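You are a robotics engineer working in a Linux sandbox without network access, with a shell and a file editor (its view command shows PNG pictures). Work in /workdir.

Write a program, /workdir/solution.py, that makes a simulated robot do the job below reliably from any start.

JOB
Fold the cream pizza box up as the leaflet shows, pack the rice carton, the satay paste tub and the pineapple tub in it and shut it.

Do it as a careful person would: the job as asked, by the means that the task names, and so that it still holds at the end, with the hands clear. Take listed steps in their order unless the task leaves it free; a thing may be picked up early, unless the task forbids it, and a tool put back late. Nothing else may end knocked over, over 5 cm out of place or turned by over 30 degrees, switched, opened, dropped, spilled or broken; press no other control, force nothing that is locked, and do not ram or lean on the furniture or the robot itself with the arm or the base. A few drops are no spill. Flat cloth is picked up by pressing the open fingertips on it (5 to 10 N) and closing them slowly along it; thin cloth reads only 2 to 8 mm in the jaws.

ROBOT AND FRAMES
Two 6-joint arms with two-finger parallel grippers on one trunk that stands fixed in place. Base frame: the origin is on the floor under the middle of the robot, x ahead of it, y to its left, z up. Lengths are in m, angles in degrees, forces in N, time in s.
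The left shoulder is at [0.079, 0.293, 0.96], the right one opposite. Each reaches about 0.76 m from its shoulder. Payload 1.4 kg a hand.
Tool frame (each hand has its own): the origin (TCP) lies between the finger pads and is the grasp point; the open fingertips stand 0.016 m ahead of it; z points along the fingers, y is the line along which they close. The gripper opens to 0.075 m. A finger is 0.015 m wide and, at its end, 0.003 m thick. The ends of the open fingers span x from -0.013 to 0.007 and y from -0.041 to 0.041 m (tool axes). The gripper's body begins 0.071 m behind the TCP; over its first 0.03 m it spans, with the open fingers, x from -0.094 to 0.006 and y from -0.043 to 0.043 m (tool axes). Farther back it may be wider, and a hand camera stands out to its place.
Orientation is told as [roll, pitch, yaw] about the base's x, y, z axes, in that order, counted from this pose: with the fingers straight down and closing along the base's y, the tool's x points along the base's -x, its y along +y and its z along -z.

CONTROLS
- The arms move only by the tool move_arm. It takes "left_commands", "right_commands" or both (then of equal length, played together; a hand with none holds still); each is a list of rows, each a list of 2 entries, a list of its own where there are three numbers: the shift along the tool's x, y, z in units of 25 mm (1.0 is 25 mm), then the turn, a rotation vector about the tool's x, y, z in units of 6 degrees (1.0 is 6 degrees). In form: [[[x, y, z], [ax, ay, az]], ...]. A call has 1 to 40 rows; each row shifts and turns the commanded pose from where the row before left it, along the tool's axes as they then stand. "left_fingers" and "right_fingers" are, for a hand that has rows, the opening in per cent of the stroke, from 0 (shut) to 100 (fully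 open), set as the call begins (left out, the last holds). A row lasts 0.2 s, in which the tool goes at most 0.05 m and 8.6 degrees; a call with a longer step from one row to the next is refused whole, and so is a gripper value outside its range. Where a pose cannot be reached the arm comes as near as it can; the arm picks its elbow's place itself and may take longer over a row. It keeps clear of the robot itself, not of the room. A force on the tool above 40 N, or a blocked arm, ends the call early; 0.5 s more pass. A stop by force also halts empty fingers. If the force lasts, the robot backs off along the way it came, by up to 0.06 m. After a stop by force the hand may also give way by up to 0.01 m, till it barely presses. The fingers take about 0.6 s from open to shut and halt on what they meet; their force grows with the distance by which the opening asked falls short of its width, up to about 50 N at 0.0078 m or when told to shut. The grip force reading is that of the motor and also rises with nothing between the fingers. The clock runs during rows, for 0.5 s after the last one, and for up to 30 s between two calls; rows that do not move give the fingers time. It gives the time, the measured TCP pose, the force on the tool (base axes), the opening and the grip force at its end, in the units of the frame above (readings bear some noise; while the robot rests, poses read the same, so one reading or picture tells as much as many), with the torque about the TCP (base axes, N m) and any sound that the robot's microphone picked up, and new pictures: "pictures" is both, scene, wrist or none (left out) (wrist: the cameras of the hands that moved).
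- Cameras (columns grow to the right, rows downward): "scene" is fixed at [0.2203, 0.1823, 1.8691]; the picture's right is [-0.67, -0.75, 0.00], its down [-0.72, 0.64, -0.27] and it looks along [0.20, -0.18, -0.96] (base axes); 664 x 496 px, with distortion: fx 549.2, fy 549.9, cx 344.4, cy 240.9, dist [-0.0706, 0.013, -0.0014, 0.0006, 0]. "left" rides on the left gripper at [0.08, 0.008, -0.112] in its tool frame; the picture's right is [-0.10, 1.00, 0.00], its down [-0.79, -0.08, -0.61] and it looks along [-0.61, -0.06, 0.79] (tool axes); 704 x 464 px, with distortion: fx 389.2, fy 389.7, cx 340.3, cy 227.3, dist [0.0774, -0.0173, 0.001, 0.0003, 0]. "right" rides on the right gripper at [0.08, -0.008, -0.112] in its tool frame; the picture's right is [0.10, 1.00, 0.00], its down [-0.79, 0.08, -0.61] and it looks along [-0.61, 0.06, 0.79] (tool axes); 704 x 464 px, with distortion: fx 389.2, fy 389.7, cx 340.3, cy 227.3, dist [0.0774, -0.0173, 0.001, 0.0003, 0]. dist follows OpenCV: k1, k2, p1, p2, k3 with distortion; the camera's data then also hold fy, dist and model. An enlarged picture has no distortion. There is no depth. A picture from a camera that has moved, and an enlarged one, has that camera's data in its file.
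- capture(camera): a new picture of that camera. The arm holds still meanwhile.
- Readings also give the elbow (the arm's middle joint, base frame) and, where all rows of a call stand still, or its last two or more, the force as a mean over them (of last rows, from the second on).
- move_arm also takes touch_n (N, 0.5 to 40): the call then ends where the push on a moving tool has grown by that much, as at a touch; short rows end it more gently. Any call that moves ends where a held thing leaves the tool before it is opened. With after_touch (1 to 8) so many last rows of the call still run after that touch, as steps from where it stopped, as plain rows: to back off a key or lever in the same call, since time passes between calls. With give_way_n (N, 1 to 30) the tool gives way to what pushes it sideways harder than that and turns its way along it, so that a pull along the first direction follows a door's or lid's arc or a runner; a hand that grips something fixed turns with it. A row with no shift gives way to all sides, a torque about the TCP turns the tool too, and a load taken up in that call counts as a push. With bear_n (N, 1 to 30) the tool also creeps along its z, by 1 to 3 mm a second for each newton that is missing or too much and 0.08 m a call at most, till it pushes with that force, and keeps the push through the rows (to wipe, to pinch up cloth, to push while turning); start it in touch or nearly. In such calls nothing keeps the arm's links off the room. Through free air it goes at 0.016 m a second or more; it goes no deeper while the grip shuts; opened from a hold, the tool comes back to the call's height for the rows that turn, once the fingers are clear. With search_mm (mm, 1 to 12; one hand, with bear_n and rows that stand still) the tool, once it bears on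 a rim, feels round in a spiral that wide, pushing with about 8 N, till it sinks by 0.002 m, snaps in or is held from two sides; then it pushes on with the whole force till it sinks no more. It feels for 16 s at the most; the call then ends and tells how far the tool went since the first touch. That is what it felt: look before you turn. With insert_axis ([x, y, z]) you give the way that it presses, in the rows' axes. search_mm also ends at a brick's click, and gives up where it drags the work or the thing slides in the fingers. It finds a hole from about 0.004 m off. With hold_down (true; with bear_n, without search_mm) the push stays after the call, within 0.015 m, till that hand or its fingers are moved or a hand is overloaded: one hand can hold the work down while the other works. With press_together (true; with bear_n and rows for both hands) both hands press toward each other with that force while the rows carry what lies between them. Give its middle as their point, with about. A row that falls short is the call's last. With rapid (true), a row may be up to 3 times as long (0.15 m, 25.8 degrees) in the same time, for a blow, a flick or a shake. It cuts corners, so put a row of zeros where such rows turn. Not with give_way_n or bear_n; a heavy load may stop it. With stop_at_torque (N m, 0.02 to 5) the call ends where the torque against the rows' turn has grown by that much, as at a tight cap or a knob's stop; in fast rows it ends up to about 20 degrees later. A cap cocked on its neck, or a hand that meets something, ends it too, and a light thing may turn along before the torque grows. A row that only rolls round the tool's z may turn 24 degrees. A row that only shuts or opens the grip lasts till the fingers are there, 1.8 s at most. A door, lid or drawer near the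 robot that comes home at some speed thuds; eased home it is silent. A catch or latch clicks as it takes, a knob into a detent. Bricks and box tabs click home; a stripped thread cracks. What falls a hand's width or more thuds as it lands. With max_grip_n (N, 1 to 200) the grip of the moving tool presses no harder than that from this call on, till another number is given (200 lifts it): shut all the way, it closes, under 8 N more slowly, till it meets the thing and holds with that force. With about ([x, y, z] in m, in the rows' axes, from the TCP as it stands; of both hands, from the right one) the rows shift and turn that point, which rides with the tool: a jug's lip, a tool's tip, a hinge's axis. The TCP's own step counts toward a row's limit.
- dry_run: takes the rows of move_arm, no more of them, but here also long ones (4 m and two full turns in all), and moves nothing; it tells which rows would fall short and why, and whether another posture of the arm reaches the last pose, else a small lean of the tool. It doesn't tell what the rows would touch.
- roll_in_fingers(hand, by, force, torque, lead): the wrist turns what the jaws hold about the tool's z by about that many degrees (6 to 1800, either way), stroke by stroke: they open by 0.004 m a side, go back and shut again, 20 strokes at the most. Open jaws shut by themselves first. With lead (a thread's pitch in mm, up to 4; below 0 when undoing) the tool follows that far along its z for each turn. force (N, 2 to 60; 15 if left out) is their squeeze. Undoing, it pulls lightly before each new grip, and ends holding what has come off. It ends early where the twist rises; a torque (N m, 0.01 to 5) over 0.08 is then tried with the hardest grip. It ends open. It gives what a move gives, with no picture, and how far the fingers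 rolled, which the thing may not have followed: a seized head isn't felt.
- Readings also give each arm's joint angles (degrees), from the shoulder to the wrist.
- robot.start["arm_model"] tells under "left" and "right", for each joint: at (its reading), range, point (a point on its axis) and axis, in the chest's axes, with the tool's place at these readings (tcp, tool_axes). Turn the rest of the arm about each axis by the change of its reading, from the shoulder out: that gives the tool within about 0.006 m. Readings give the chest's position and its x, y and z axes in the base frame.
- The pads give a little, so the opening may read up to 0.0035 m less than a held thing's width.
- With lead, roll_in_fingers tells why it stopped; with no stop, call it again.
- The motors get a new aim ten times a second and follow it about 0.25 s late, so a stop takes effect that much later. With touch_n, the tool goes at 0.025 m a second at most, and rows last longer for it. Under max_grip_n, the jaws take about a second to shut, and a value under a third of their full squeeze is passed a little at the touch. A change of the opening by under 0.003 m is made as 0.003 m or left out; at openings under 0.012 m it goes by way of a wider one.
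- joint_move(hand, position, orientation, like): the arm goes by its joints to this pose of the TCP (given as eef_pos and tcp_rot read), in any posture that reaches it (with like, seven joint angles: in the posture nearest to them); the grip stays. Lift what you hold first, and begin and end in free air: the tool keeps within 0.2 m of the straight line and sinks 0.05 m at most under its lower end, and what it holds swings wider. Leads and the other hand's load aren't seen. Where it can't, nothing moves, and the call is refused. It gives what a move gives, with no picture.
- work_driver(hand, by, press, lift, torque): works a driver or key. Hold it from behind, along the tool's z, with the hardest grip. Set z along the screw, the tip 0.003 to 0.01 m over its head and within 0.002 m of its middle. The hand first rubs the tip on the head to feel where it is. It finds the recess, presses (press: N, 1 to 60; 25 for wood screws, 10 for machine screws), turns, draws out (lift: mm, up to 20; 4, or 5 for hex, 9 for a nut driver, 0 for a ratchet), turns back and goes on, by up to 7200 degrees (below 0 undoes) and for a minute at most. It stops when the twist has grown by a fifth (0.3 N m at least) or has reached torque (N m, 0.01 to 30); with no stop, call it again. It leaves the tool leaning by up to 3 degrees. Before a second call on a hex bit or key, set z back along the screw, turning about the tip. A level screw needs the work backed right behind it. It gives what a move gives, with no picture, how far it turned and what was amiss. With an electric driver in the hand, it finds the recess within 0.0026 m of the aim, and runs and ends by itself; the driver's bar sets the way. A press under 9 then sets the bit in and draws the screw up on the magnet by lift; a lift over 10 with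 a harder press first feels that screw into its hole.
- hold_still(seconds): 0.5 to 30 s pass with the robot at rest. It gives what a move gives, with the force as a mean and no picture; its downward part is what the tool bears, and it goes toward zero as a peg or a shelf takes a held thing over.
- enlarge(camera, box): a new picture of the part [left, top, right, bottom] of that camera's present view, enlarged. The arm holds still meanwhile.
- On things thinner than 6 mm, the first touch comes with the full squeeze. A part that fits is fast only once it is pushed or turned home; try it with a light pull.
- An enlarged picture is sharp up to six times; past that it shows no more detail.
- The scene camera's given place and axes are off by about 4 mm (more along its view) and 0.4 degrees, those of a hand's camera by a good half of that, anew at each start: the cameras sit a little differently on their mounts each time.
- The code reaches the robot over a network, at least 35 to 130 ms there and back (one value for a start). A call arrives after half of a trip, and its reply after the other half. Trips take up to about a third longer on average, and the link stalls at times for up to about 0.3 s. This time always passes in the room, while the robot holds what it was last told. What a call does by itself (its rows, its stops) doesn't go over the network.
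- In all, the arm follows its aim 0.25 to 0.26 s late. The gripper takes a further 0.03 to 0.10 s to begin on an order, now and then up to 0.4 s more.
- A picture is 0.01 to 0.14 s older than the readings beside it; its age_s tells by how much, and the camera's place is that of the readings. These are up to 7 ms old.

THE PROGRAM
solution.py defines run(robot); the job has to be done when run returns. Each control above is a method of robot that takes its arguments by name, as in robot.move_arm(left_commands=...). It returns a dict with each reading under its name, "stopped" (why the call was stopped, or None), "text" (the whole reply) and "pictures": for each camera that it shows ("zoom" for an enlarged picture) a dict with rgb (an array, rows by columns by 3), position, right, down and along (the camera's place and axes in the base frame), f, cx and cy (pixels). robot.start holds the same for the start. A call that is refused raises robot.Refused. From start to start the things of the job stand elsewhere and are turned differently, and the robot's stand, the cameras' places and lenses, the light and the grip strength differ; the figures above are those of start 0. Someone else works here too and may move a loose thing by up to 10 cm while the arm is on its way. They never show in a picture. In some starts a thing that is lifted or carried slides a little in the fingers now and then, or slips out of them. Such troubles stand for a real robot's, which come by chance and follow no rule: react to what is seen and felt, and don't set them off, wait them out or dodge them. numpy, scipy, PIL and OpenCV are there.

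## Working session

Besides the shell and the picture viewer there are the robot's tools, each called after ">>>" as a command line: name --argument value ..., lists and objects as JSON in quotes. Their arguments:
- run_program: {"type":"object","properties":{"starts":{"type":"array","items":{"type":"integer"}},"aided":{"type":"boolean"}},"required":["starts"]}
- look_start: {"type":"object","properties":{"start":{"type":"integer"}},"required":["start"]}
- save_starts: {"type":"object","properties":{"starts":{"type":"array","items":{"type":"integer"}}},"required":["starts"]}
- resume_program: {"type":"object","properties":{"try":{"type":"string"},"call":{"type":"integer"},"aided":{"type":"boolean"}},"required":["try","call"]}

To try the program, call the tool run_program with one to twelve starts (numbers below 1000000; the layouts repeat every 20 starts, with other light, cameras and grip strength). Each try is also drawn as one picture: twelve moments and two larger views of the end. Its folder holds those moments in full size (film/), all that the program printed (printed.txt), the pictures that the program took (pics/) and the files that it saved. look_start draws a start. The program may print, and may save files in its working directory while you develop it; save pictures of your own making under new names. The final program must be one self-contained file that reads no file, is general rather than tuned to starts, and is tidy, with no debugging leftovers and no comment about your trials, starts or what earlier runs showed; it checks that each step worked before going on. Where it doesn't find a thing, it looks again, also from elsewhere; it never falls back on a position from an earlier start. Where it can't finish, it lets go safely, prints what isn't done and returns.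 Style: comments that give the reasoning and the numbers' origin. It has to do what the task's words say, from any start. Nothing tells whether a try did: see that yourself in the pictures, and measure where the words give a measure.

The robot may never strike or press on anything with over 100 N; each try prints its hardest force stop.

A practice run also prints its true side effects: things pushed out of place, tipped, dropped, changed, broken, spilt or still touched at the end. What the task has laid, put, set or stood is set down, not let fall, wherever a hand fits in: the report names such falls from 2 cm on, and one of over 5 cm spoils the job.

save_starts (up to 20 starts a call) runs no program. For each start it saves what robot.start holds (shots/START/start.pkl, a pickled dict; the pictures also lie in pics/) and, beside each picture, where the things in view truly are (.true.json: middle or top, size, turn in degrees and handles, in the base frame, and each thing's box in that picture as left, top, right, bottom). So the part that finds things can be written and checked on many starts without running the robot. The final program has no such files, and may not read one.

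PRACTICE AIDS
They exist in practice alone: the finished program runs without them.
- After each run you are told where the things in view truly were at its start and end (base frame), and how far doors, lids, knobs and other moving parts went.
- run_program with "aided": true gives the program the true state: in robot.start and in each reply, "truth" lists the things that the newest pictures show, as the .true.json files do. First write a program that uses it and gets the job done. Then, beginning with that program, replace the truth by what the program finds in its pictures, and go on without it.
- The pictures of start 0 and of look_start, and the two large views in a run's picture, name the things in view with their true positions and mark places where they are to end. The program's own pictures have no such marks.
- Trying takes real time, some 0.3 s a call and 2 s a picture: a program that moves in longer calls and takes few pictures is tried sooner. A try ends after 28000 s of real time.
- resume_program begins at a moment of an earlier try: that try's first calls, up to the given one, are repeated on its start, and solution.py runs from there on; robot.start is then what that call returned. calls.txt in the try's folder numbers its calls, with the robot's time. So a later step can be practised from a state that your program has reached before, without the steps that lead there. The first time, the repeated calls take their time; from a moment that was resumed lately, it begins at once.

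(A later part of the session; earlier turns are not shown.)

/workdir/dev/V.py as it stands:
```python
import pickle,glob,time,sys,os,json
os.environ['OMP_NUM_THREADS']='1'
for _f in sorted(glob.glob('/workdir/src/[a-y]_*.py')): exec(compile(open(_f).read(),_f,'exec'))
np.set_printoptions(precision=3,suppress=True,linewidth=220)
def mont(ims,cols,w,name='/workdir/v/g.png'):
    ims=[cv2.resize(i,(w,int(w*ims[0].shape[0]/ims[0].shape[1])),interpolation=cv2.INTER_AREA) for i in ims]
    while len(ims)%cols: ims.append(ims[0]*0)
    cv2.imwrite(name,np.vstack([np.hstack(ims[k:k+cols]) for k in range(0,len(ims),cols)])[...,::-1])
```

```bash
cd /workdir; cat src/i_ways.py src/k_place.py src/n_run.py
```

```text
# ------------------------------------------------------------------------------------ choosing hands and postures
# Each step says where a fingertip has to go and how hard it has to push. Which hand does it, and how that hand is
# turned, is chosen among some thousand candidates, since two hands at one small box leave little room.

def upright_hands(frame, leans, towards, spins, places=(0,)):
    """Tool axes with the camera's side toward spin, leaned toward a direction; with the lean and place of each."""
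    lean, toward, spin, place = grid(leans, towards, spins, places)
    keep = (lean > 0) | (toward == towards[0])
    lean, toward, spin, place = lean[keep], toward[keep] + frame.place[2], spin[keep] + frame.place[2], place[keep]
    return turn(heading(toward + 90), lean) @ axes(-UP, heading(spin)), lean, place.astype(int)


class Pads:
    """Candidate postures in which one finger's pad faces along the level direction d.

    tilt: how far the fingers point along d; lean: how far the hand leans aside, camera low; place: a free number.
    """

    def __init__(self, d, opening, tilts, leans, places=(0,), sides=(-1, 1)):
        self.tilt, self.lean, side, self.place = grid(tilts, leans, sides, places)
        z, x = d * col(sind(self.tilt)) - UP * col(cosd(self.tilt)), col(side) * np.cross(UP, d)
        c, s = col(cosd(self.lean)), col(sind(self.lean))
        self.R = axes(z * c - x * s, x * c + z * s)
        self.tip = np.c_[0.005 * np.sign(self.lean), -np.sign(self.R[:, :, 1] @ d) * opening / 2, 0.015 + 0 * side]


class Way:
    """One arm's part in a step: it comes through the air to hover, works through the aims and ends at exit."""

    def __init__(self, arm, opening, aims, cost):
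        self.arm, self.opening, self.cost = arm, opening, cost
        self.hover, *self.aims, self.exit = aims


class Ways:
    """Of the candidates (first axis) for leading the tool point tip through points (second axis), those that the arm
    can go, cheapest first.

    It begins at enter from the first point, and ends at leave[1] from point number leave[0]. card: points of the
    box that the hand has to keep clear of, except within spare of the tip. but: an item that it may touch.
    """

    def __init__(self, arm, room, R, tip, points, forces, cost, opening=0.0, enter=0.03 * UP, leave=(0, 0.03 * UP),
                 card=NO_LOAD, spare=0.0, clear=0.003, but=None):
        shape = len(R), points.shape[-2], 3
        rows = np.r_[0, :shape[1], leave[0]]
        R = np.broadcast_to(R if R.ndim == 4 else R[:, None], shape + (3,))[:, rows]
        tip, points, forces = (np.broadcast_to(v, shape)[:, rows] for v in (tip[..., None, :], points, forces))
        points[:, 0] += enter
        points[:, -1] += leave[1]
        forces[:, [0, -1]] = 0
        p = points - apply(R, tip)
        q, margin = ik(arm.side, p, R)
        low = (p[..., 2:] + R[..., 2, :] @ HAND_CORNERS.T).min((1, 2)) - TABLE
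        i = np.flatnonzero((margin.min(1) > 5) & (low > 0.012))
        posture = Posture(arm.side, q[i])
        pushed = arm.as_read(q[i]) + posture.pull(forces[i], tip[i])
        beyond = Posture(arm.side, pushed)
        margin = np.minimum(margin[i], np.minimum(pushed - Q_MIN, Q_MAX - pushed).min(-1) + 3).min(1)
        offset = norm(beyond.p - p[i]).max(1)
        bodies = np.stack([posture.capsules(opening), beyond.capsules(opening)], 1)
        cost = (cost + np.zeros(len(p)))[i] + 0.3 * np.maximum(15 - margin, 0) + 30 * offset
        k = np.flatnonzero((margin > 5) & (offset < FARTHEST) & (body_gap(bodies).min((1, 2)) > 0.003))
        k = k[np.argsort(cost[k])][:1200]
        k = k[(room.gap(beads(bodies[k, 0]), but) - BEAD_RADIUS).min((1, 2)) > 0.004]
        for part in np.array_split(card[np.argsort(-card[:, 2])], len(card) // 150 + 1):
            for j in range(1, shape[1] + 1):
                at = i[k], j
                k = k[hand_gap(p[at], R[at], opening, part, tip[at], spare) > clear]
        self.arm, self.opening, self.cost, self.bodies = arm, opening, cost[k], bodies[k]
        self.poses = [v[i[k]] for v in (p, R, forces, tip)]

    def __getitem__(self, k):
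        return Way(self.arm, self.opening, [Aim(*v) for v in zip(*(v[k] for v in self.poses))], self.cost[k])


def pair(options, together=False):
    """The cheapest two ways, one for each arm, that keep apart: by 12 mm if possible.

    The second arm stands at its one aim while the first works, unless they move together.
    """
    best, found = 40, None
    for first, second in options:
        last = first.bodies.shape[2] - 1
        rows = sorted(range(last + 1), key=lambda j: j not in (last - 1, last // 2))
        checks = [(kind, j, j if together else 1) for j in rows for kind in (0, 1)] + [(0, last, -1)]
        for w, own in enumerate(first.cost[:20]):
            left, gap = np.arange(len(second.cost)), np.ones(len(second.cost))
            for kind, j, k in checks + [(None,) * 3]:
                cost = own + second.cost[left] + 1000 * np.maximum(0.012 - gap, 0)
                keep = (cost < best) & (gap > 0.002)
                left, gap, cost = left[keep], gap[keep], cost[keep]
                if not len(left):
                    break
                if kind is None:
                    best, found = cost.min(), (first[w], second[left[cost.argmin()]])
                    found[0].cost = best
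                else:
                    gap = np.minimum(gap, arms_gap(second.bodies[left, kind, k], first.bodies[w, kind, j]))
    if not found:
        raise NoWay('the two hands find no room')
    return found


def cheapest(*options):
    options = [ways for ways in options if len(ways.cost)]
    if not options:
        raise NoWay('no posture reaches')
    return min(options, key=lambda ways: ways.cost[0])[0]


def holds(arm, room, frame, spots, force, card, leans=(0, 15, 30, 45)):
    """Ways to hold the box down with shut fingertips at one of the spots: x, y (mm) and a cost."""
    R, lean, place = upright_hands(frame, leans, range(0, 360, 45), range(0, 360, 30), range(len(spots)))
    x, y, cost = A(spots, float)[place].T
    return Ways(arm, room, R, TIP, frame.at(np.c_[x, y, CARD + 0 * x])[:, None], force, cost + 0.02 * lean,
                card=thinned(card[card[:, 2] > TABLE + 0.005], 0.006), clear=0.005)


@contextmanager
def held_down(bench, hold):
    """One hand presses the box on the table for as long as the other works."""
    arm, aim = hold.arm, hold.aims[0]
    bench.go(arm, hold.hover, 0.0)
    bench.confirm(arm)
    arm.move(aim.off(0.008 * UP))
    arm.settle()
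    arm.move(aim.off(), aim.off(force=-5 * UP), step=0.004)
    arm.move(aim, step=0.01)
    with bench.staying(arm):
        yield
    arm.move(aim.off(force=-2 * UP), hold.exit, step=0.012)


def catch_edge(bench, way, out, flat):
    """Sets a fingertip down beside a cut edge, on the table if the card lies flat, and brings its pad to bear on it."""
    arm, aim, down = way.arm, way.aims[0], -2.0 * UP * flat
    bench.go(arm, way.hover, way.opening)
    beside = out * ((way.hover.p - aim.p) @ out)
    arm.move(aim.off(beside + 0.008 * UP))
    arm.settle()
    arm.move(aim.off(beside), aim.off(beside, down), step=0.003)
    arm.move(aim.off(force=aim.force + down), step=0.004)


def ease_back(way, to, out):
    """Lets the card spring back slowly as far as aim number to, and leaves it sideways."""
    aims = [aim.off(force=aim.force / 2) for aim in way.aims[:to:-1]]
    way.arm.move(*aims, way.aims[to].off(AWAY * out), way.exit, step=0.02)


BESIDE, AWAY = 0.009, 0.018     # m from an edge at which a finger comes down and goes up: over twice the aiming error
LEANS = (0, 15, 30, 42)


# ------------------------------------------------------------------------------------------------- moving the box

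def between(start, goal, step=0.012):
    count = int(max(norm(goal.place[:2] - start.place[:2]) / step, abs(goal.place - start.place)[2:].max() / 3)) + 2
    return [Frame(*place) for place in np.linspace(start.place, goal.place, count)]


def fits(bench, box, spare=0.012):
    """Whether the box lies clear of all else, and so far on the table that its near side can be pressed down."""
    return bench.room.inside(box.frame.origin) > 0.094 + spare and bench.room.box_gap(box) > spare


def sweeps_clear(bench, box, goal):
    least = min(0.008, bench.room.box_gap(box) - 0.002)
    return all(bench.room.box_gap(box.put(frame)) > least for frame in between(box.frame, goal, 0.02))


def places(bench, box, yaws, tilt=0.0, near=0.3, spare=0.012):
    """Frames where the box fits, with their cost, cheapest first: both arms do best midway between their shoulders,
    0.32 m ahead of them. near weighs the distance from where the box is; the first of the yaws is preferred."""
    x, y, k = grid(np.arange(0.32, 0.5, 0.01), np.arange(-0.02, 0.3, 0.0125), range(len(yaws)))
    cost = 100 * (np.hypot(x - 0.385, 0.6 * (y - 0.05)) + near * norm(np.c_[x, y] - box.frame.place[:2])) + 0.8 * k
    for i in np.argsort(cost):
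        frame = Frame(x[i], y[i], yaws[int(k[i])], tilt)
        if bench.room.inside(frame.origin) > 0.094 + spare and fits(bench, box.put(frame), spare):
            yield frame, cost[i]


def best_place(bench, box, plan, candidates, most, enough):
    """Of up to most places, unlike each other, the one where plan comes cheapest. Stops when enough of them do."""
    tried, good = [], []
    for frame, cost in candidates:
        if all(abs((frame.place - other.place) / [0.025, 0.03, 6, 1]).max() > 1 for other in tried):
            tried.append(frame)
            try:
                good.append((plan(bench, box.put(frame))[0].cost + 0.5 * cost, len(tried), frame))
            except NoWay:
                pass
            if len(tried) == most or len(good) == enough:
                break
    if not good:
        raise NoWay('there is no place on the table where the arms can do it')
    return min(good)[2]


FLAT_YAWS = (-4, -11, 3)    # with the lid toward the left arm and the front toward the right one


def planned(bench, plan, *args):
    """The plan for a step on the blank, which is first slid to a better place if the arms cannot do it here."""
    if fits(bench, bench.box, 0.003):
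        try:
            return plan(bench, bench.box, *args)
        except NoWay:
            pass
    bring(bench, best_place(bench, bench.box, lambda *at: plan(*at, *args), places(bench, bench.box, FLAT_YAWS), 20, 3))
    return plan(bench, bench.box, *args)


def drags(arm, bench, frames, spots):
    """Ways to drag the blank with a fingertip. Card slides on the table at half the friction that a pad has on it."""
    R, lean, place = upright_hands(frames[0], (0, 20, 40), range(0, 360, 45), range(0, 360, 45), range(len(spots)))
    points = A([frame.at(np.c_[spots, [CARD] * len(spots)]) for frame in frames]).swapaxes(0, 1)[place]
    keep = hand_gap(points[:, 0] - R @ TIP, R, 0.0, bench.box.raised()) > 0.01
    travel = np.gradient(points, axis=1)
    forces = 3.7 * travel / col(norm(travel) + 2e-4) - 7 * UP
    on_table = bench.room.inside(points).min(1) > 0.015
    keep, cost = keep & on_table, 0.03 * lean + 0.5 * place
    return Ways(arm, bench.room, R[keep], TIP, points[keep], forces[keep], cost[keep], leave=(-1, 0.03 * UP))


def plan_slide(bench, goal):
    """One finger only shifts the blank; to turn it takes one on the lid and one at the front."""
    frames = between(bench.box.frame, goal)
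    if goal.place[2] == bench.box.frame.place[2]:
        return [cheapest(*(drags(arm, bench, frames, [(0, 0), (-45, 45), (-45, -45)]) for arm in bench.arms))]
    front = [(0, -110), (-45, -110)] if bench.box['front'] < 3 else []
    return pair([(drags(bench.left, bench, frames, [(0, 215), (0, 160), (-45, 160)]),
                  drags(bench.right, bench, frames, front + [(0, -30), (-35, -30)]))], together=True)


def slide(bench, goal):
    """Slides the blank to the goal, or to a stopover from where that can be done."""
    box, here = bench.box, bench.box.frame.place
    goal = Frame(*goal.place[:2], here[2]) if abs(goal.place[2] - here[2]) < 3.5 else goal
    offsets = np.stack(grid(*[np.arange(-0.06, 0.16, 0.02)] * 2), -1)
    stopovers = [Frame(*goal.place[:2] + d, yaw) for d in offsets[np.argsort(norm(offsets))]
                 for yaw in {here[2], goal.place[2]} if norm(goal.place[:2] + d - here[:2]) > 0.025 or yaw != here[2]]
    for leg in [goal] + stopovers:
        if bench.room.inside(leg.origin) > 0.05 and bench.room.box_gap(box.put(leg)) > 0.008 and \
                sweeps_clear(bench, box, leg) and sweeps_clear(bench, box.put(leg), goal):
            try:
                ways = plan_slide(bench, leg)
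                break
            except NoWay:
                continue
    else:
        raise NoWay('the blank cannot be slid to where the arms can work on it')
    for way in ways:
        bench.go(way.arm, way.hover, 0.0)
        way.arm.busy = True
    bench.confirm(ways[0].arm)
    for way in ways:
        way.arm.move(way.aims[0].off(0.008 * UP))
        way.arm.settle(1)
    bench.rig.move({w.arm: [w.aims[0].off(), w.aims[0].off(force=-7 * UP)] for w in ways}, {}, 0.004)
    bench.rig.move({w.arm: w.aims for w in ways}, {}, 0.049)
    for way in ways:
        way.arm.lead(way.aims[-1:])
        way.arm.busy = False
    bench.box = box.put(leg)
    bench.rig.move({w.arm: [w.aims[-1].off(force=-4 * UP), w.aims[-1].off(), w.exit] for w in ways}, {}, 0.012)
    bench.look()


def bring(bench, goal):
    for attempt in range(5):
        off = abs(bench.box.frame.place - goal.place)
        if norm(off[:2]) < 0.008 + 0.004 * attempt and off[2] < 3.5 + attempt and fits(bench, bench.box, 0.004):
            return
        slide(bench, goal)


# --------------------------------------------------------------------------------------------------------- the job

def back_off(bench):
    """Takes the push off both hands, sets down or opens what they hold, and lifts them clear."""
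    for arm in sorted(bench.arms, key=lambda arm: arm.busy):
        arm.trim, arm.busy = np.zeros(6), False
        now, gap = arm.now(), float(arm.read('finger_gap'))
        try:
            if arm is bench.right and bench.load and gap > 0.02:
                arm.move(now.off(UP * (TABLE + 0.01 - now.point[2])), step=0.005, touch_n=6)
        except Setback:     # the touch that was wanted
            now = arm.now()
        for part in (lambda: arm.move(now, step=0.01), lambda: gap > 0.001 and arm.grip(gap + 0.015, max_grip_n=200),
                     lambda: arm.move(now.back(0.03), now.back(0.03).off(0.03 * UP), step=0.012)):
            try:
                part()
            except Setback:
                pass
    if bench.grip:
        bench.box = bench.box.put(Frame(*bench.box.frame.place[:3]))
    bench.grip = bench.load = None


def insist(bench, what, step, good, fair=None, tries=4):
    """Repeats a step till the pictures show it done well; in the end it is enough if it is done fairly."""
    for _ in range(tries):
        if good():
            return
        try:
            step()
        except Setback as setback:
            print(f'{what}: {setback}')
            back_off(bench)
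            bench.look_afresh()
    if not (fair or good)():
        raise GiveUp(what)


def bend_to(bench, crease, least, fair, step, *args):
    insist(bench, f'folding the {crease}', lambda: step(bench, *args), lambda: bench.box[crease] > least,
           lambda: bench.box[crease] > fair)


def get_bearings(bench):
    bench.find_blank()
    bench.find_room(bench.calibrate(6, True))


def lay_out(bench):
    bring(bench, next(places(bench, bench.box, FLAT_YAWS, spare=0.018))[0])
    bench.calibrate(4, False)


def fold_tray(bench):
    for s in (1, -1):
        bend_to(bench, 'side' + MARK[s], 11, 8, tip_blank, s)
    for s in (1, -1):
        bend_to(bench, 'side' + MARK[s], 72, 62, raise_side, s)
    for ear in ('front ear+', 'front ear-', 'back ear+', 'back ear-'):
        bend_to(bench, ear, 76, 66, fold_ear, ear)
    bend_to(bench, 'front', 15, 11, rock_tray, 'front')
    bend_to(bench, 'top', 42, 35, curl_front)
    insist(bench, 'locking the front wall', lambda: lock_front(bench),
           lambda: min(bench.box[name] for name in family('front')) > 78)


def fold_lid(bench):
    bend_to(bench, 'back', 8, 5, rock_tray, 'back')
    insist(bench, 'raising the lid', lambda: raise_lid(bench), lambda: lid_rise(bench.box) > 28)
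    for s in (1, -1):
        bend_to(bench, 'wing' + MARK[s], WING_GOOD, 76, fold_wing, s)
    bend_to(bench, 'flap', 58, 50, fold_flap)
    held_plan(bench, plan_end, LID_YAWS)
    let_go(bench)
    bench.look()


def fill(bench):
    for item in bench.room.items:
        insist(bench, f'packing the {item.name}', lambda: pack(bench, item), lambda: is_packed(bench, item))


def is_packed(bench, item):
    item.packed = False
    if item.frame:
        corners = item.frame.at(500 * item.size * (TUB_LABEL / 0.0185 if item.round else block((-1, 1), (-1, 1), (0,))))
        item.packed = abs(bench.box.frame.local(corners)[:, :2] - [0, 2]).max() < 72
    return item.packed


def close(bench):
    insist(bench, 'shutting the lid', lambda: shut(bench), lambda: bench.box['back'] + bench.box['lid'] > 174, tries=1)
    for arm in bench.arms:
        bench.rest(arm)


STAGES = [get_bearings, lay_out, fold_tray, fold_lid, fill, close]
```

```bash
cd /workdir; cat src/l_lid.py src/m_pack.py
```

```text
# ------------------------------------------------------------------------------------------------ folding the lid
# The right hand holds the finished tray by its double front wall, and turns it to where the left can work.

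GRIPS = ((25, 0), (30, -45), (15, 0), (38, -45), (15, -45))     # lean, and place along the wall (mm)
WING_YAWS, WING_TILT = (55, 65, 45, 75, 85), 15.0       # the left wrist has the range for a wing only like this
LID_YAWS = (0, 9, -9, 18)
LID_UP = {'back': 30.0, 'lid': 11.0}
LID_FOLDED = {'back': 21.0, 'lid': 11.0, 'wing-': 88.0, 'wing+': 88.0, 'flap': 69.0}


def holding(bench, frames, grip):
    """The right hand's way while it holds the front wall of the tray in these frames."""
    lean, x = grip
    R = A([axes(frame.ex * sind(lean) - frame.ez * cosd(lean), -frame.ex) for frame in frames])
    return Ways(bench.right, bench.room, R[None], TIP, A([frame.at(x, -83, 20) for frame in frames]), -7 * UP, 0.0,
                0.02, 0.05 * UP, (-1, 0.05 * UP))


def beside_grip(bench, box, grip, ways):
    return pair([(ways, holding(bench, [box.frame], grip))])


def carry_frames(bench, box, goal, grip):
    """The frames on a clear way to the goal: straight, or by a corner at which only the turn is left or done."""
    here, there = box.frame.place, goal.place
    for corner in (here, [*there[:2], *here[2:]], [*here[:2], *there[2:]], [there[0], *here[1:]],
                   [there[0], here[1], *there[2:]]):
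        corner = Frame(*corner)
        frames = between(box.frame, corner, 0.015)[:-1] + between(corner, goal, 0.015)
        if sweeps_clear(bench, box, corner) and sweeps_clear(bench, box.put(corner), goal) and \
                len(holding(bench, frames, grip).cost):
            return frames
    raise NoWay('the tray cannot be taken there')


def station(bench, box, grip, plan, yaws, tilt=0.0):
    """Where to take the tray for a step."""
    def reached(_, there):
        found = plan(bench, there, grip)
        carry_frames(bench, box, there.frame, grip)
        return found

    candidates = (c for c in places(bench, box, yaws, tilt, 0.1) if len(holding(bench, c[:1], grip).cost))
    return best_place(bench, box, reached, candidates, 60, 5)


def take_tray(bench):
    """Grips the front wall, in a way with which the steps still to come can be done."""
    box, arm = bench.box, bench.right
    ahead = box.bent(LID_UP) if box['back'] + box['lid'] < 25 else box
    for grip in GRIPS:
        try:
            way = cheapest(holding(bench, [box.frame], grip))
            if min(box['wing-'], box['wing+']) < WING_GOOD:
                station(bench, ahead, grip, plan_wings, WING_YAWS, WING_TILT)
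            break
        except NoWay:
            continue
    else:
        bring(bench, next(places(bench, box, FLAT_YAWS))[0])
        raise Setback('the front wall was out of reach')
    aim = way.aims[0]
    bench.go(arm, way.hover, 0.038)
    bench.confirm(arm)
    arm.move(aim.off(0.032 * UP))
    arm.settle()
    arm.move(aim.off(), step=0.01)
    if not 0.006 < arm.grip(0.0, max_grip_n=30) < 0.016:        # the double wall is 10 mm thick
        raise Setback('the front wall is not between the fingers')
    arm.move(aim, step=0.01)
    arm.busy, bench.grip, bench.held_at = True, grip, box.frame


def carry(bench, goal):
    frames = carry_frames(bench, bench.box.put(bench.held_at), goal, bench.grip)
    arm, aims = bench.right, cheapest(holding(bench, frames, bench.grip)).aims
    swept = cKDTree(np.vstack([bench.box.put(frame).raised() for frame in frames[::2]]))
    left = bench.left.bodies()[0]
    if (swept.query(beads(left))[0] - BEAD_RADIUS).min() < ROOMY or \
            arms_gap(left, holding(bench, frames, bench.grip).bodies[0, 0]).min() < ROOMY:
        bench.rest(bench.left)
    arm.move(*[aim.off(0.001 * UP) for aim in aims])
    arm.settle()
    arm.move(aims[-1])
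    bench.box, bench.held_at = bench.box.put(goal), goal
    bench.look()


def held_plan(bench, plan, yaws, tilt=0.0, whole=None):
    """The plan for a step on the held tray, which is first taken to where this step (or whole) can be done."""
    if bench.grip and norm(bench.box.frame.local(bench.held_at.at(0, -83, 0)) - [0, -83, 0]) > 20:
        let_go(bench)
    if not bench.grip:
        take_tray(bench)
    try:
        if bench.held_at.place[3] == tilt:
            return plan(bench, bench.box, bench.grip)
    except NoWay:
        pass
    carry(bench, station(bench, bench.box.put(bench.held_at), bench.grip, whole or plan, yaws, tilt))
    return plan(bench, bench.box, bench.grip)


def let_go(bench):
    arm = bench.right
    if bench.held_at.place[3]:
        carry(bench, Frame(*bench.held_at.place[:3]))
    way = cheapest(holding(bench, [bench.held_at], bench.grip))
    arm.move(way.aims[0].off())
    arm.grip(0.03, max_grip_n=200)
    arm.move(way.exit, step=0.015)
    arm.busy, bench.grip = False, None


def lid_rise(box):
    """The angle by which the flap's edge stands up about the back wall's crease."""
    _, y, z = box.frame.local(box.at('flap', (0, 331, 1.5)))
    return np.degrees(np.arctan2(z - 1.5, y - 86.5))


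def plan_lid(bench, box, grip):
    """A pad takes the flap's edge from below, and leads the lid past upright."""
    frame, start = box.frame, lid_rise(box)
    angles = np.r_[start, start + 2, steps(start + 5, 106, 7)]
    lifted = box.bent({'back': np.minimum(angles, 90), 'lid': np.maximum(angles - 90, 0), 'flap': 0.0})
    _, along, normal = np.moveaxis(lifted.placed('flap')[0], -1, 0)
    pads = Pads(-frame.ey, 0.035, (16,), (0, 15, 30))
    R, over = turn(frame.ex, -0.28 * (angles - start)) @ pads.R[:, None], col(np.clip((angles - 70) / 20, 0, 1))
    points = lifted.at('flap', (0, 331, 1)) + 0.014 * (R[..., 2] * (1 - over) - along * over)
    forces = normal * col(np.minimum(1.4, 0.12 * (angles - start))) - along * col(np.interp(angles, (30, 75), (3.5, 0)))
    sprung = int(np.searchsorted(angles, 38))
    ways = Ways(bench.left, bench.room, R, pads.tip, points, forces, 0.1 * pads.lean, 0.035,
                0.03 * UP + AWAY * frame.ey, (sprung, 0.04 * UP + AWAY * frame.ey))
    return beside_grip(bench, box, grip, ways)[0], sprung


def raise_lid(bench):
    way, sprung = held_plan(bench, plan_lid, LID_YAWS)
    out = bench.box.frame.ey
    catch_edge(bench, way, out, False)
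    way.arm.move(*way.aims[1:], step=0.012)
    ease_back(way, sprung, out)
    bench.look({'back': (0, 30, 50), 'lid': (-3, 11, 25)})


def smoothest(margins, swings):
    """For each row of margins, the lid's swing to use: far from the joints' limits, and changing slowly from nil."""
    costs = np.maximum(20 - margins, 0) ** 2 + 1e4 * (margins < 5) + 0.5 * abs(swings)
    total, came_from, columns = costs[0] + 1e6 * (swings != 0), [], np.arange(len(swings))
    for row in costs[1:]:
        options = A([total, np.r_[total[1:], 1e9] + 3, np.r_[1e9, total[:-1]] + 3])
        came_from.append(columns + A([0, 1, -1])[options.argmin(0)])
        total = row + options.min(0)
    path = [total.argmin()]
    for row in came_from[::-1]:
        path.append(row[path[-1]])
    return A(path[::-1])


def plan_wing(bench, box, grip, s):
    """The lid is too soft to push a wing against, so the wing is pinched from its upper end and twisted about its
    crease. The lid may be swung meanwhile where that spares the wrist."""
    angles, swings, lean = steps(min(box['wing' + MARK[s]], 100), 168, 8), np.arange(-24, 25, 6.), 30
    swung = box.bent({'back': box['back'] + 0.55 * swings, 'lid': box['lid'] + 0.45 * swings})
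    across, along, normal = np.moveaxis(swung.placed('lid')[0], -1, 0)
    wing = s * across * cosd(angles)[:, None, None] + normal * sind(angles)[:, None, None]
    R = axes(-along * cosd(lean) - wing * sind(lean), -wing)
    points = swung.at('lid', (s * 77, 264.5, 1.5)) + 0.029 * wing
    q, margins = ik(bench.left.side, points - R @ TIP, R)
    margins = np.minimum(margins, 1000 * body_gap(Posture(bench.left.side, q).capsules(0.01)) + 5)
    for j, swing in enumerate(swings):
        if bench.room.box_gap(box.bent({name: swung[name][j] for name in ('back', 'lid')})) < 0.008:
            margins[:, j] = -20
    path = np.arange(len(angles)), smoothest(margins, swings)
    R, sprung = R[path], int(np.searchsorted(angles, 89))
    ways = Ways(bench.left, bench.room, R[None], TIP, points[path], NO_FORCE, 0.1 * abs(swings[path[1]]).mean(), 0.034,
                -0.05 * R[0, :, 2], (sprung, -0.06 * R[sprung, :, 2]))
    return beside_grip(bench, box, grip, ways)[0], sprung


def plan_wings(bench, box, grip):
    return max((plan_wing(bench, box, grip, s) for s in (1, -1)), key=lambda found: found[0].cost)


def fold_wing(bench, s):
    way, sprung = held_plan(bench, lambda *at: plan_wing(*at, s), WING_YAWS, WING_TILT, plan_wings)
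    pinch_card(bench, way)
    way.arm.move(*way.aims[1:], step=0.012, rest=5)
    way.arm.move(*way.aims[sprung:][::-1])
    way.arm.grip(0.026, rest=2)
    way.arm.move(way.exit, step=0.015)
    bench.look(lid_doubt(bench.box), {'wing' + MARK[s]: (-5, 88, 125)})


def lid_doubt(box, back=0.0):
    return {'back': (box['back'] - 16, box['back'] + back, box['back'] + 8),
            'lid': (box['lid'] - 6, box['lid'], box['lid'] + 6)}


def plan_flap(bench, box, grip):
    """The flap is pinched and turned over, with the lid laid back so that the wrist can follow it."""
    keys = A([[box['back'], box['lid'], box['flap']], [18, 6, max(50, box['flap'])], [14, 6, 132], [22, 10, 70]])
    states = np.vstack([keys[:1]] + [np.linspace(a, b, int(abs(b - a).max() / 8) + 2)[1:] for a, b in zip(keys, keys[1:])])
    driven = box.bent(dict(zip(('back', 'lid', 'flap'), states.T)))
    side, lean, x = grid((-1, 1), (-40, -25, -12, 0, 12, 25, 40), (-30, 0, 30))
    z = heading(lean - 90)
    R = driven.placed('flap')[0] @ axes(z, col(side) * np.cross(UP, z))[:, None]
    points = driven.at('flap', np.c_[x, 307 + 0 * x, 1.5 + 0 * x][:, None])
    ways = Ways(bench.left, bench.room, R, TIP, points, NO_FORCE, 0.06 * abs(lean) + 0.02 * abs(x), 0.034,
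                -0.06 * R[:, 0, :, 2], (-1, -0.06 * R[:, -1, :, 2]))
    return beside_grip(bench, box, grip, ways)[:1]


def fold_flap(bench):
    way, = held_plan(bench, plan_flap, LID_YAWS, whole=plan_rest)
    pinch_card(bench, way)
    for first in range(1, len(way.aims), 3):
        way.arm.move(*way.aims[first:first + 3], step=0.012)
        way.arm.settle(1, 0.003)
    way.arm.grip(0.026, rest=2)
    way.arm.move(way.exit, step=0.015)
    bench.look(lid_doubt(bench.box, 21 - bench.box['back']), {'flap': (-10, 69, 110)})


def plan_rest(bench, box, grip):
    """The flap's plan, for a place where the box can also be packed and shut."""
    way, = plan_flap(bench, box, grip)
    way.cost += plan_end(bench, box, grip)[0].cost
    return way,


WING_GOOD = 80      # degrees from which a wing slides inside the side wall


# ------------------------------------------------------------------------------------------- packing and shutting

GRASP_HEIGHT = 0.013        # of the fingertips over what a thing stands on, m
GRASP_LEANS = (25, 32, 18)  # with the camera's side lowered, which keeps the fingers' broad side over the walls


def grasps(bench, item, point, azimuths, lean, opening, card=NO_LOAD):
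    side = heading(A(azimuths, float))
    return Ways(bench.right, bench.room, axes(-UP * cosd(lean) - side * sind(lean), side), TIP, point[None], NO_FORCE,
                0.1 * abs(lean - 25), opening, 0.07 * UP, (0, 0.07 * UP), card, clear=0.001, but=item)


def putting(bench, box, item, lean):
    return grasps(bench, item, box.frame.at(*item.spot, CARD + 1000 * GRASP_HEIGHT), box.frame.place[2] + A([180, 0]),
                  lean, item.size[1] + 0.008, box.raised())


def plan_pack(bench, box, item):
    """The same lean for taking and putting, so that the thing stays upright."""
    azimuths = np.arange(0, 360, 15) if item.round else item.frame.place[2] + A([0, 180])
    point, found = item.frame.origin + UP * (item.foot - TABLE + GRASP_HEIGHT), []
    for lean in GRASP_LEANS:
        takes, puts = grasps(bench, item, point, azimuths, lean, STROKE, box.raised()), putting(bench, box, item, lean)
        if len(takes.cost) and len(puts.cost):
            put = puts[0]
            roll = abs(ik(-1, takes.poses[0][:, 0], takes.poses[1][:, 0])[0] - ik(-1, put.hover.p, put.hover.R)[0])[:, 5]
            cost = takes.cost + put.cost + 0.02 * roll
            found.append((cost.min(), lean, takes[cost.argmin()], put))
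    if not found:
        raise NoWay(f'the {item.name} is out of reach')
    return min(found)[2:]


def pack(bench, item):
    arm = bench.right
    if not item.frame:
        bench.find(item)
    for _ in range(4):      # the hand's camera has the last word on where the thing is
        take, put = plan_pack(bench, bench.box, item)
        before = item.frame
        bench.go(arm, take.hover, STROKE)
        if not bench.spot(item, bench.take(arm), 0.04):
            bench.find(item)
        if norm(item.frame.origin - before.origin) < 0.015:
            break
    else:
        raise Setback(f'the {item.name} was not where it had been seen')
    take, put = plan_pack(bench, bench.box, item)
    if norm(turned(arm.aim.R, take.hover.R)) > 12:
        bench.go(arm, take.hover, STROKE)
    aim = take.aims[0]
    arm.move(aim.off(0.033 * UP))
    arm.settle()
    arm.move(aim, step=0.01)
    arm.settle(1)
    if abs(arm.grip(0.0, max_grip_n=15) - item.size[1]) > 0.007:
        raise Setback(f'the {item.name} is not between the fingers')
    corners = item.frame.at(500 * item.size * block((-1, 0, 1), (-1, 1), (0, 2))) + UP * (item.foot - TABLE)
    load, item.frame = (corners - aim.p) @ aim.R, None
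    bench.load = item
    arm.move(take.exit, step=0.02)
    bench.go(arm, put.hover, item.size[1], load)
    bench.confirm(arm)
    aim = put.aims[0]
    arm.move(aim.off(0.05 * UP))
    arm.settle()
    arm.move(aim.off(0.004 * UP), step=0.01)
    arm.settle(1)
    arm.move(aim.off(force=-2 * UP), step=0.004)
    width = float(arm.read('finger_gap'))
    arm.grip(width + 0.008, aim.off(), 2, max_grip_n=200)
    bench.load = None
    arm.move(put.exit, step=0.015)
    item.frame, item.foot = Frame(*aim.point[:2], bench.box.frame.place[2]), TABLE + CARD / 1000
    if not bench.spot(item, bench.take(arm), 0.04):
        bench.find(item)


def lowered(box, inclination):
    """The box with its lid pushed to this inclination; the back wall goes first, till it meets the sides."""
    back = np.interp(inclination, (20, 45, 125), (10, 22, 90))
    return box.bent({'back': back, 'lid': inclination - back})


def lid_push(box, inclination, force=None):
    """Points on the lid's outside and forces: near its far edge at first, nearer its hinge once the lid is over."""
    there, far = lowered(box, inclination), np.interp(inclination, (45, 115, 130), (151, 88, 90))
    beneath = (163 - far) * np.tan(np.radians(np.maximum(0, 63 - inclination)))     # the finger's flank meets it first
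    force = np.interp(inclination, (41, 100, 160), (0.3, 1.8, 3)) if force is None else force
    return there.at('lid', np.stack(np.broadcast_arrays(25, 131.5 + far, -2 - beneath), -1)), \
        there.along('lid', UP) * col(force)


# y and z (mm) of the right fingertip and its push along y and z (N): it stops the box from sliding, stands back
# while the flap comes over, and then tucks the flap behind the front wall.
TUCK = A([(-92, 30, 0, 0), (-112, 35, 0, 0), (-112, 60, 0, 0), (-96, 60, 0, 0), (-87, 58, 2, -1), (-78, 55, 3, -1),
          (-70, 53, 4, -1), (-85, 54, 0, 0)], float)
LID_OVER, LID_LOW = 132, 163    # inclinations at which the back wall is upright, and the flap is at the front wall


def plan_shut(bench, box):
    frame = box.frame
    angles = np.r_[steps(box['back'] + box['lid'], LID_OVER, 5), steps(LID_OVER, LID_LOW, 3)[1:], 166, 169, 172, 180]
    points, forces = lid_push(box, angles)
    left, right = Pads(-frame.ey, 0.0, (45,), (0, 15)), Pads(frame.ey, 0.0, (15,), (0, 15, 30))
    start = -0.01 * lowered(box, angles[0]).along('lid', UP) - 0.06 * left.R[:, :, 2]
    pushes = Ways(bench.left, bench.room, left.R, TIP, points, forces, 0.2 * left.lean, 0.0, start, (-1, 0.04 * UP))
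    tucks = Ways(bench.right, bench.room, right.R, TIP, frame.at(np.c_[0 * TUCK[:, 0] - 15, TUCK[:, :2]]),
                 TUCK[:, 2:] @ [frame.ey, UP], 0.1 * right.lean, 0.0, 0.04 * UP - 0.003 * frame.ey,
                 (-1, 0.035 * (UP - frame.ey)))
    options = [(pushes.cost[i] + tucks.cost[j], i, j) for i in range(len(pushes.cost)) for j in range(len(tucks.cost))
               if arms_gap(pushes.bodies[i, 0, 1:-2, None], tucks.bodies[j, 0, 1:3]).min() > 0.005 and
               arms_gap(pushes.bodies[i, 0, -6:-2, None], tucks.bodies[j, :, 3:-1].reshape(-1, 23, 2, 3)).min() > 0.003]
    if not options:
        raise NoWay('the two hands find no room to shut the lid')
    cost, i, j = min(options)
    push = pushes[i]
    push.cost = cost
    return push, tucks[j], angles


def plan_end(bench, box, _):
    """The plan for shutting, for a place where the box can also be packed."""
    box = box.bent(LID_FOLDED)
    push, *_ = plan_shut(bench, box)
    push.cost += max(cheapest(*(putting(bench, box, item, lean) for lean in GRASP_LEANS[:2])).cost
                     for item in bench.room.items)
    return push,


def shut(bench):
    push, tuck, angles = plan_shut(bench, bench.box)
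    left, right, box = bench.left, bench.right, bench.box

    def lower(start, end):
        left.move(*[aim for aim, a in zip(push.aims, angles) if start < a <= end], step=0.012)
        if norm(left.read('ft_force')) > 14:
            raise Setback('the lid jams')

    def bear(inclination, force):       # and a little toward the front, which keeps the back wall upright
        point, force = lid_push(box, inclination, force)
        left.move(Aim.at(point, push.hover.R, force - 2 * box.frame.ey), step=0.005)

    bench.go(right, tuck.hover, 0.0)
    bench.confirm(right)
    right.move(tuck.aims[0].off(-0.004 * box.frame.ey))
    right.settle()
    right.move(tuck.aims[0], step=0.005)
    with bench.staying(right):
        bench.go(left, push.hover, 0.0)
    left.move(push.hover.back(-0.06))
    left.settle(1)
    lower(0, 80)
    lower(80, LID_OVER)
    right.move(*tuck.aims[1:3])
    right.settle()
    lower(LID_OVER, 150)
    lower(150, LID_LOW)
    right.move(tuck.aims[3], step=0.005)
    bear(164, 4)
    right.lead(tuck.aims[4:7], 0.002)
    for inclination in (166, 169, 172):
        bear(inclination, 5)
    right.move(tuck.aims[7], tuck.exit, step=0.01)
    left.move(push.aims[-1].off(force=-2 * UP), step=0.004, rest=3)
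    left.move(push.aims[-1].off(), push.exit, step=0.008)
    bench.box = box.bent({'back': 89.0, 'lid': 90.0, 'flap': 90.0})
    bench.look({'back': (10, 89, 92), 'lid': (0, 90, 97)})
```

```bash
cd /workdir; cat dev/R.py; cat dev/lg; dev/lg 078 560 | cut -c1-220 | tail -40
```

```text
# offline access to recorded runs
exec(open('/workdir/dev/V.py').read()); exec(open('/workdir/dev/lay.py').read())
import zlib
def unplain(b): return b and Box(Frame(*b[0]),b[1])
class Run:
    def __init__(s,name):
        s.dir=glob.glob(f'/workdir/runs/{name}*')[0]; s.name=s.dir.split('/')[-1]; s.recs=[]; f=open(s.dir+'/rec.pkl','rb')
        while True:
            try: s.recs.append(pickle.load(f))
            except EOFError: break
        s.views={r['call']:r for r in s.recs if r['kind']=='view'}; s.tracks=[r for r in s.recs if r['kind']=='track']
        s.files={}
        pics=sorted((p for p in glob.glob(s.dir+'/pics/*.png') if not os.path.basename(p).startswith('000')),key=lambda p:int(os.path.basename(p).split('_')[0]))
        for p,c in zip(pics[-len(s.views):],s.views): s.files[c]=p
    def view(s,call):
        r=s.views[call]; rgb=cv2.imread(s.files[call])[...,::-1].copy(); cam=Camera(dict(r['lens'],rgb=rgb),r['position'],r['R'])
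        op=np.unpackbits(np.frombuffer(zlib.decompress(r['open']),np.uint8))[:rgb.shape[0]*rgb.shape[1]].reshape(rgb.shape[:2])>0
        cam.cover=lambda *a: ~op
        v=View(cam,[],r['tint']); del cam.cover; v.rec=r; v.name=r['name']; return v
def draw(v,boxes=(),cols=((255,0,0),(0,255,0),(0,128,255)),cam=None,gain=None,mask=True):
    im=v.camera.picture['rgb'].astype(float); im=np.clip(im*(gain or 200/np.percentile(im,97)),0,255).astype(np.uint8)
    if mask: im[~v.open]//=2
    for b,c in zip(boxes,cols):
        pts,px,n,o,_=contour(b,cam or v.camera,CREASES); ok=o&in_sight(v,b,pts,px)
        for p in px[ok]: cv2.circle(im,(int(p[0]*4),int(p[1]*4)),4,c,-1,shift=2)
    return im

import io
class Un(pickle.Unpickler):
    def persistent_load(s,i): return globals()[i[1]] if i[0]=='c' else s.robot if i[0]=='robot' else np.broadcast_to(np.uint8(0),i[1])
def state(run,call,robot=None):
    r=[x for x in run.recs if x['kind']=='state' and x['call']==call][-1]; u=Un(io.BytesIO(zlib.decompress(r['data']))); u.robot=robot; return u.load()[0]
#!/usr/bin/env python3
# lg RUN [from call] : compact log (only changed angles)
import sys,glob,re
for d in sorted(glob.glob(f'/workdir/runs/{sys.argv[1]}*')):
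    print('=====',d.split('/')[-1]); last={}; line=''; c0=int(sys.argv[2]) if len(sys.argv)>2 else 0; c=0
    for l in open(d+'/log.txt'):
        l=l.rstrip(); m=re.match(r'\[(\d+) (\d+)\]\s*(.*)',l)
        if m: c=int(m.group(1))
        if not m:
            if c>=c0 and '^^' not in l and 'File' in l or 'Error' in l or 'GiveUp' in l or 'Setback' in l or 'NoWay' in l: print('   ',l.strip()[:150])
            continue
        if m.group(3).startswith('. '): continue
        b=re.sub(r'\s+',' ',m.group(3)).replace('[ ','[').replace(' ]',']')
        t=re.match(r'true \[([^\]]*)\](.*?)(\| .*)?$',b)
        if t:
            p=[float(x) for x in t.group(1).split()]; now={k:int(v) for k,v in re.findall(r'(s[-+]|fe[-+]|be[-+]|w[-+]|fl|[FTIBL])(-?\d+)',t.group(2))}
            b=f'-> {p[0]*1000:.0f},{p[1]*1000:.0f},{p[2]:.0f}'+(f',{p[3]:.0f}' if p[3] else '')+' '+' '.join(f'{k}{now.get(k,0)}' for k in {**last,**now} if abs(now.get(k,0)-last.get(k,0))>=3)+' '+re.sub(r' cpu.*','',t.group(3) or '')
            last={k:(now.get(k,0) if abs(now.get(k,0)-last.get(k,0))>=3 else last.get(k,0)) for k in {**last,**now}}
            if c>=c0: print(' ',b.strip(),end='')
        elif c>=c0 and not b.startswith('STAGE'): print(f'\n[{c} {m.group(2)}]',re.sub(r' mem \d+$','',b).replace('hand out of reach, approached as far as the arm can','short').replace('; the commanded pose is now the measured one','')[:200],end='')
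    print()
===== 078_start0
  -> 411,158,-7 B20
[592 799] raise_lid
[592 799] take_tray
[592 799] slide [0.4 0.08 -4. 0.]
[602 837] ~ fold_lid/raise_lid/held_plan/take_tray/bring/slide/play None ['left short: row 3 (row 3: the arm would meet the other arm; short by 0.006 m and 0.0 degrees)']
[603 837] !! raising the lid: an arm fell short of its way
[603 837] back_off  -> 414,174,-7
[615 853] raise_lid
[615 853] take_tray
[615 853] slide [0.4 0.08 -4. 0.]
[625 892] ~ fold_lid/raise_lid/held_plan/take_tray/bring/slide/play None ['left short: row 5 (row 5: the arm would meet the other arm; short by 0.007 m and 0.0 degrees)']
[626 892] !! raising the lid: an arm fell short of its way
[626 892] back_off  -> 412,165,-6
[637 905] raise_lid
[637 905] take_tray
[637 905] slide [0.4 0.08 -4. 0.]
[647 944] ~ fold_lid/raise_lid/held_plan/take_tray/bring/slide/play None ['left short: row 6 (row 6: the arm would meet the other arm; short by 0.004 m and 0.0 degrees)']
[649 945] ~ fold_lid/raise_lid/held_plan/take_tray/bring/slide/lead/push/play None ['left short: row 1 (row 1: the arm would meet the other arm; short by 0.004 m and 0.0 degrees)']  -> 408,125,-6
[666 958] slide [0.4 0.08 -4. 0.]  -> 403,87,-6
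[694 980] !! raising the lid: the front wall was out of reach
[694 980] back_off
[697 984] ~ fold_lid/back_off/play None ['left short: row 6 (row 6: joint 4 at its end (1 is at the shoulder); short by 0.006 m and 0.0 degrees)']  -> 403,87,-6
[707 994] raise_lid
[707 994] take_tray
[707 994] !! raising the lid: the front wall was out of reach
[707 994] back_off  -> 403,87,-6
[718 1032] Traceback (most recent call last):    File "solution.py", line 2612, in run
    File "solution.py", line 2461, in fold_lid
    File "solution.py", line 2428, in insist
    raise GiveUp(what)
    <run_path>.GiveUp: raising the lid

[718 1032] END real 418 cpu 130 mem 189 true [0.403 0.087 -6.129 0.] F89 T83 I96 B18 L-2 s-90 fe-90 be-89 s+89 fe+90 be+91
```

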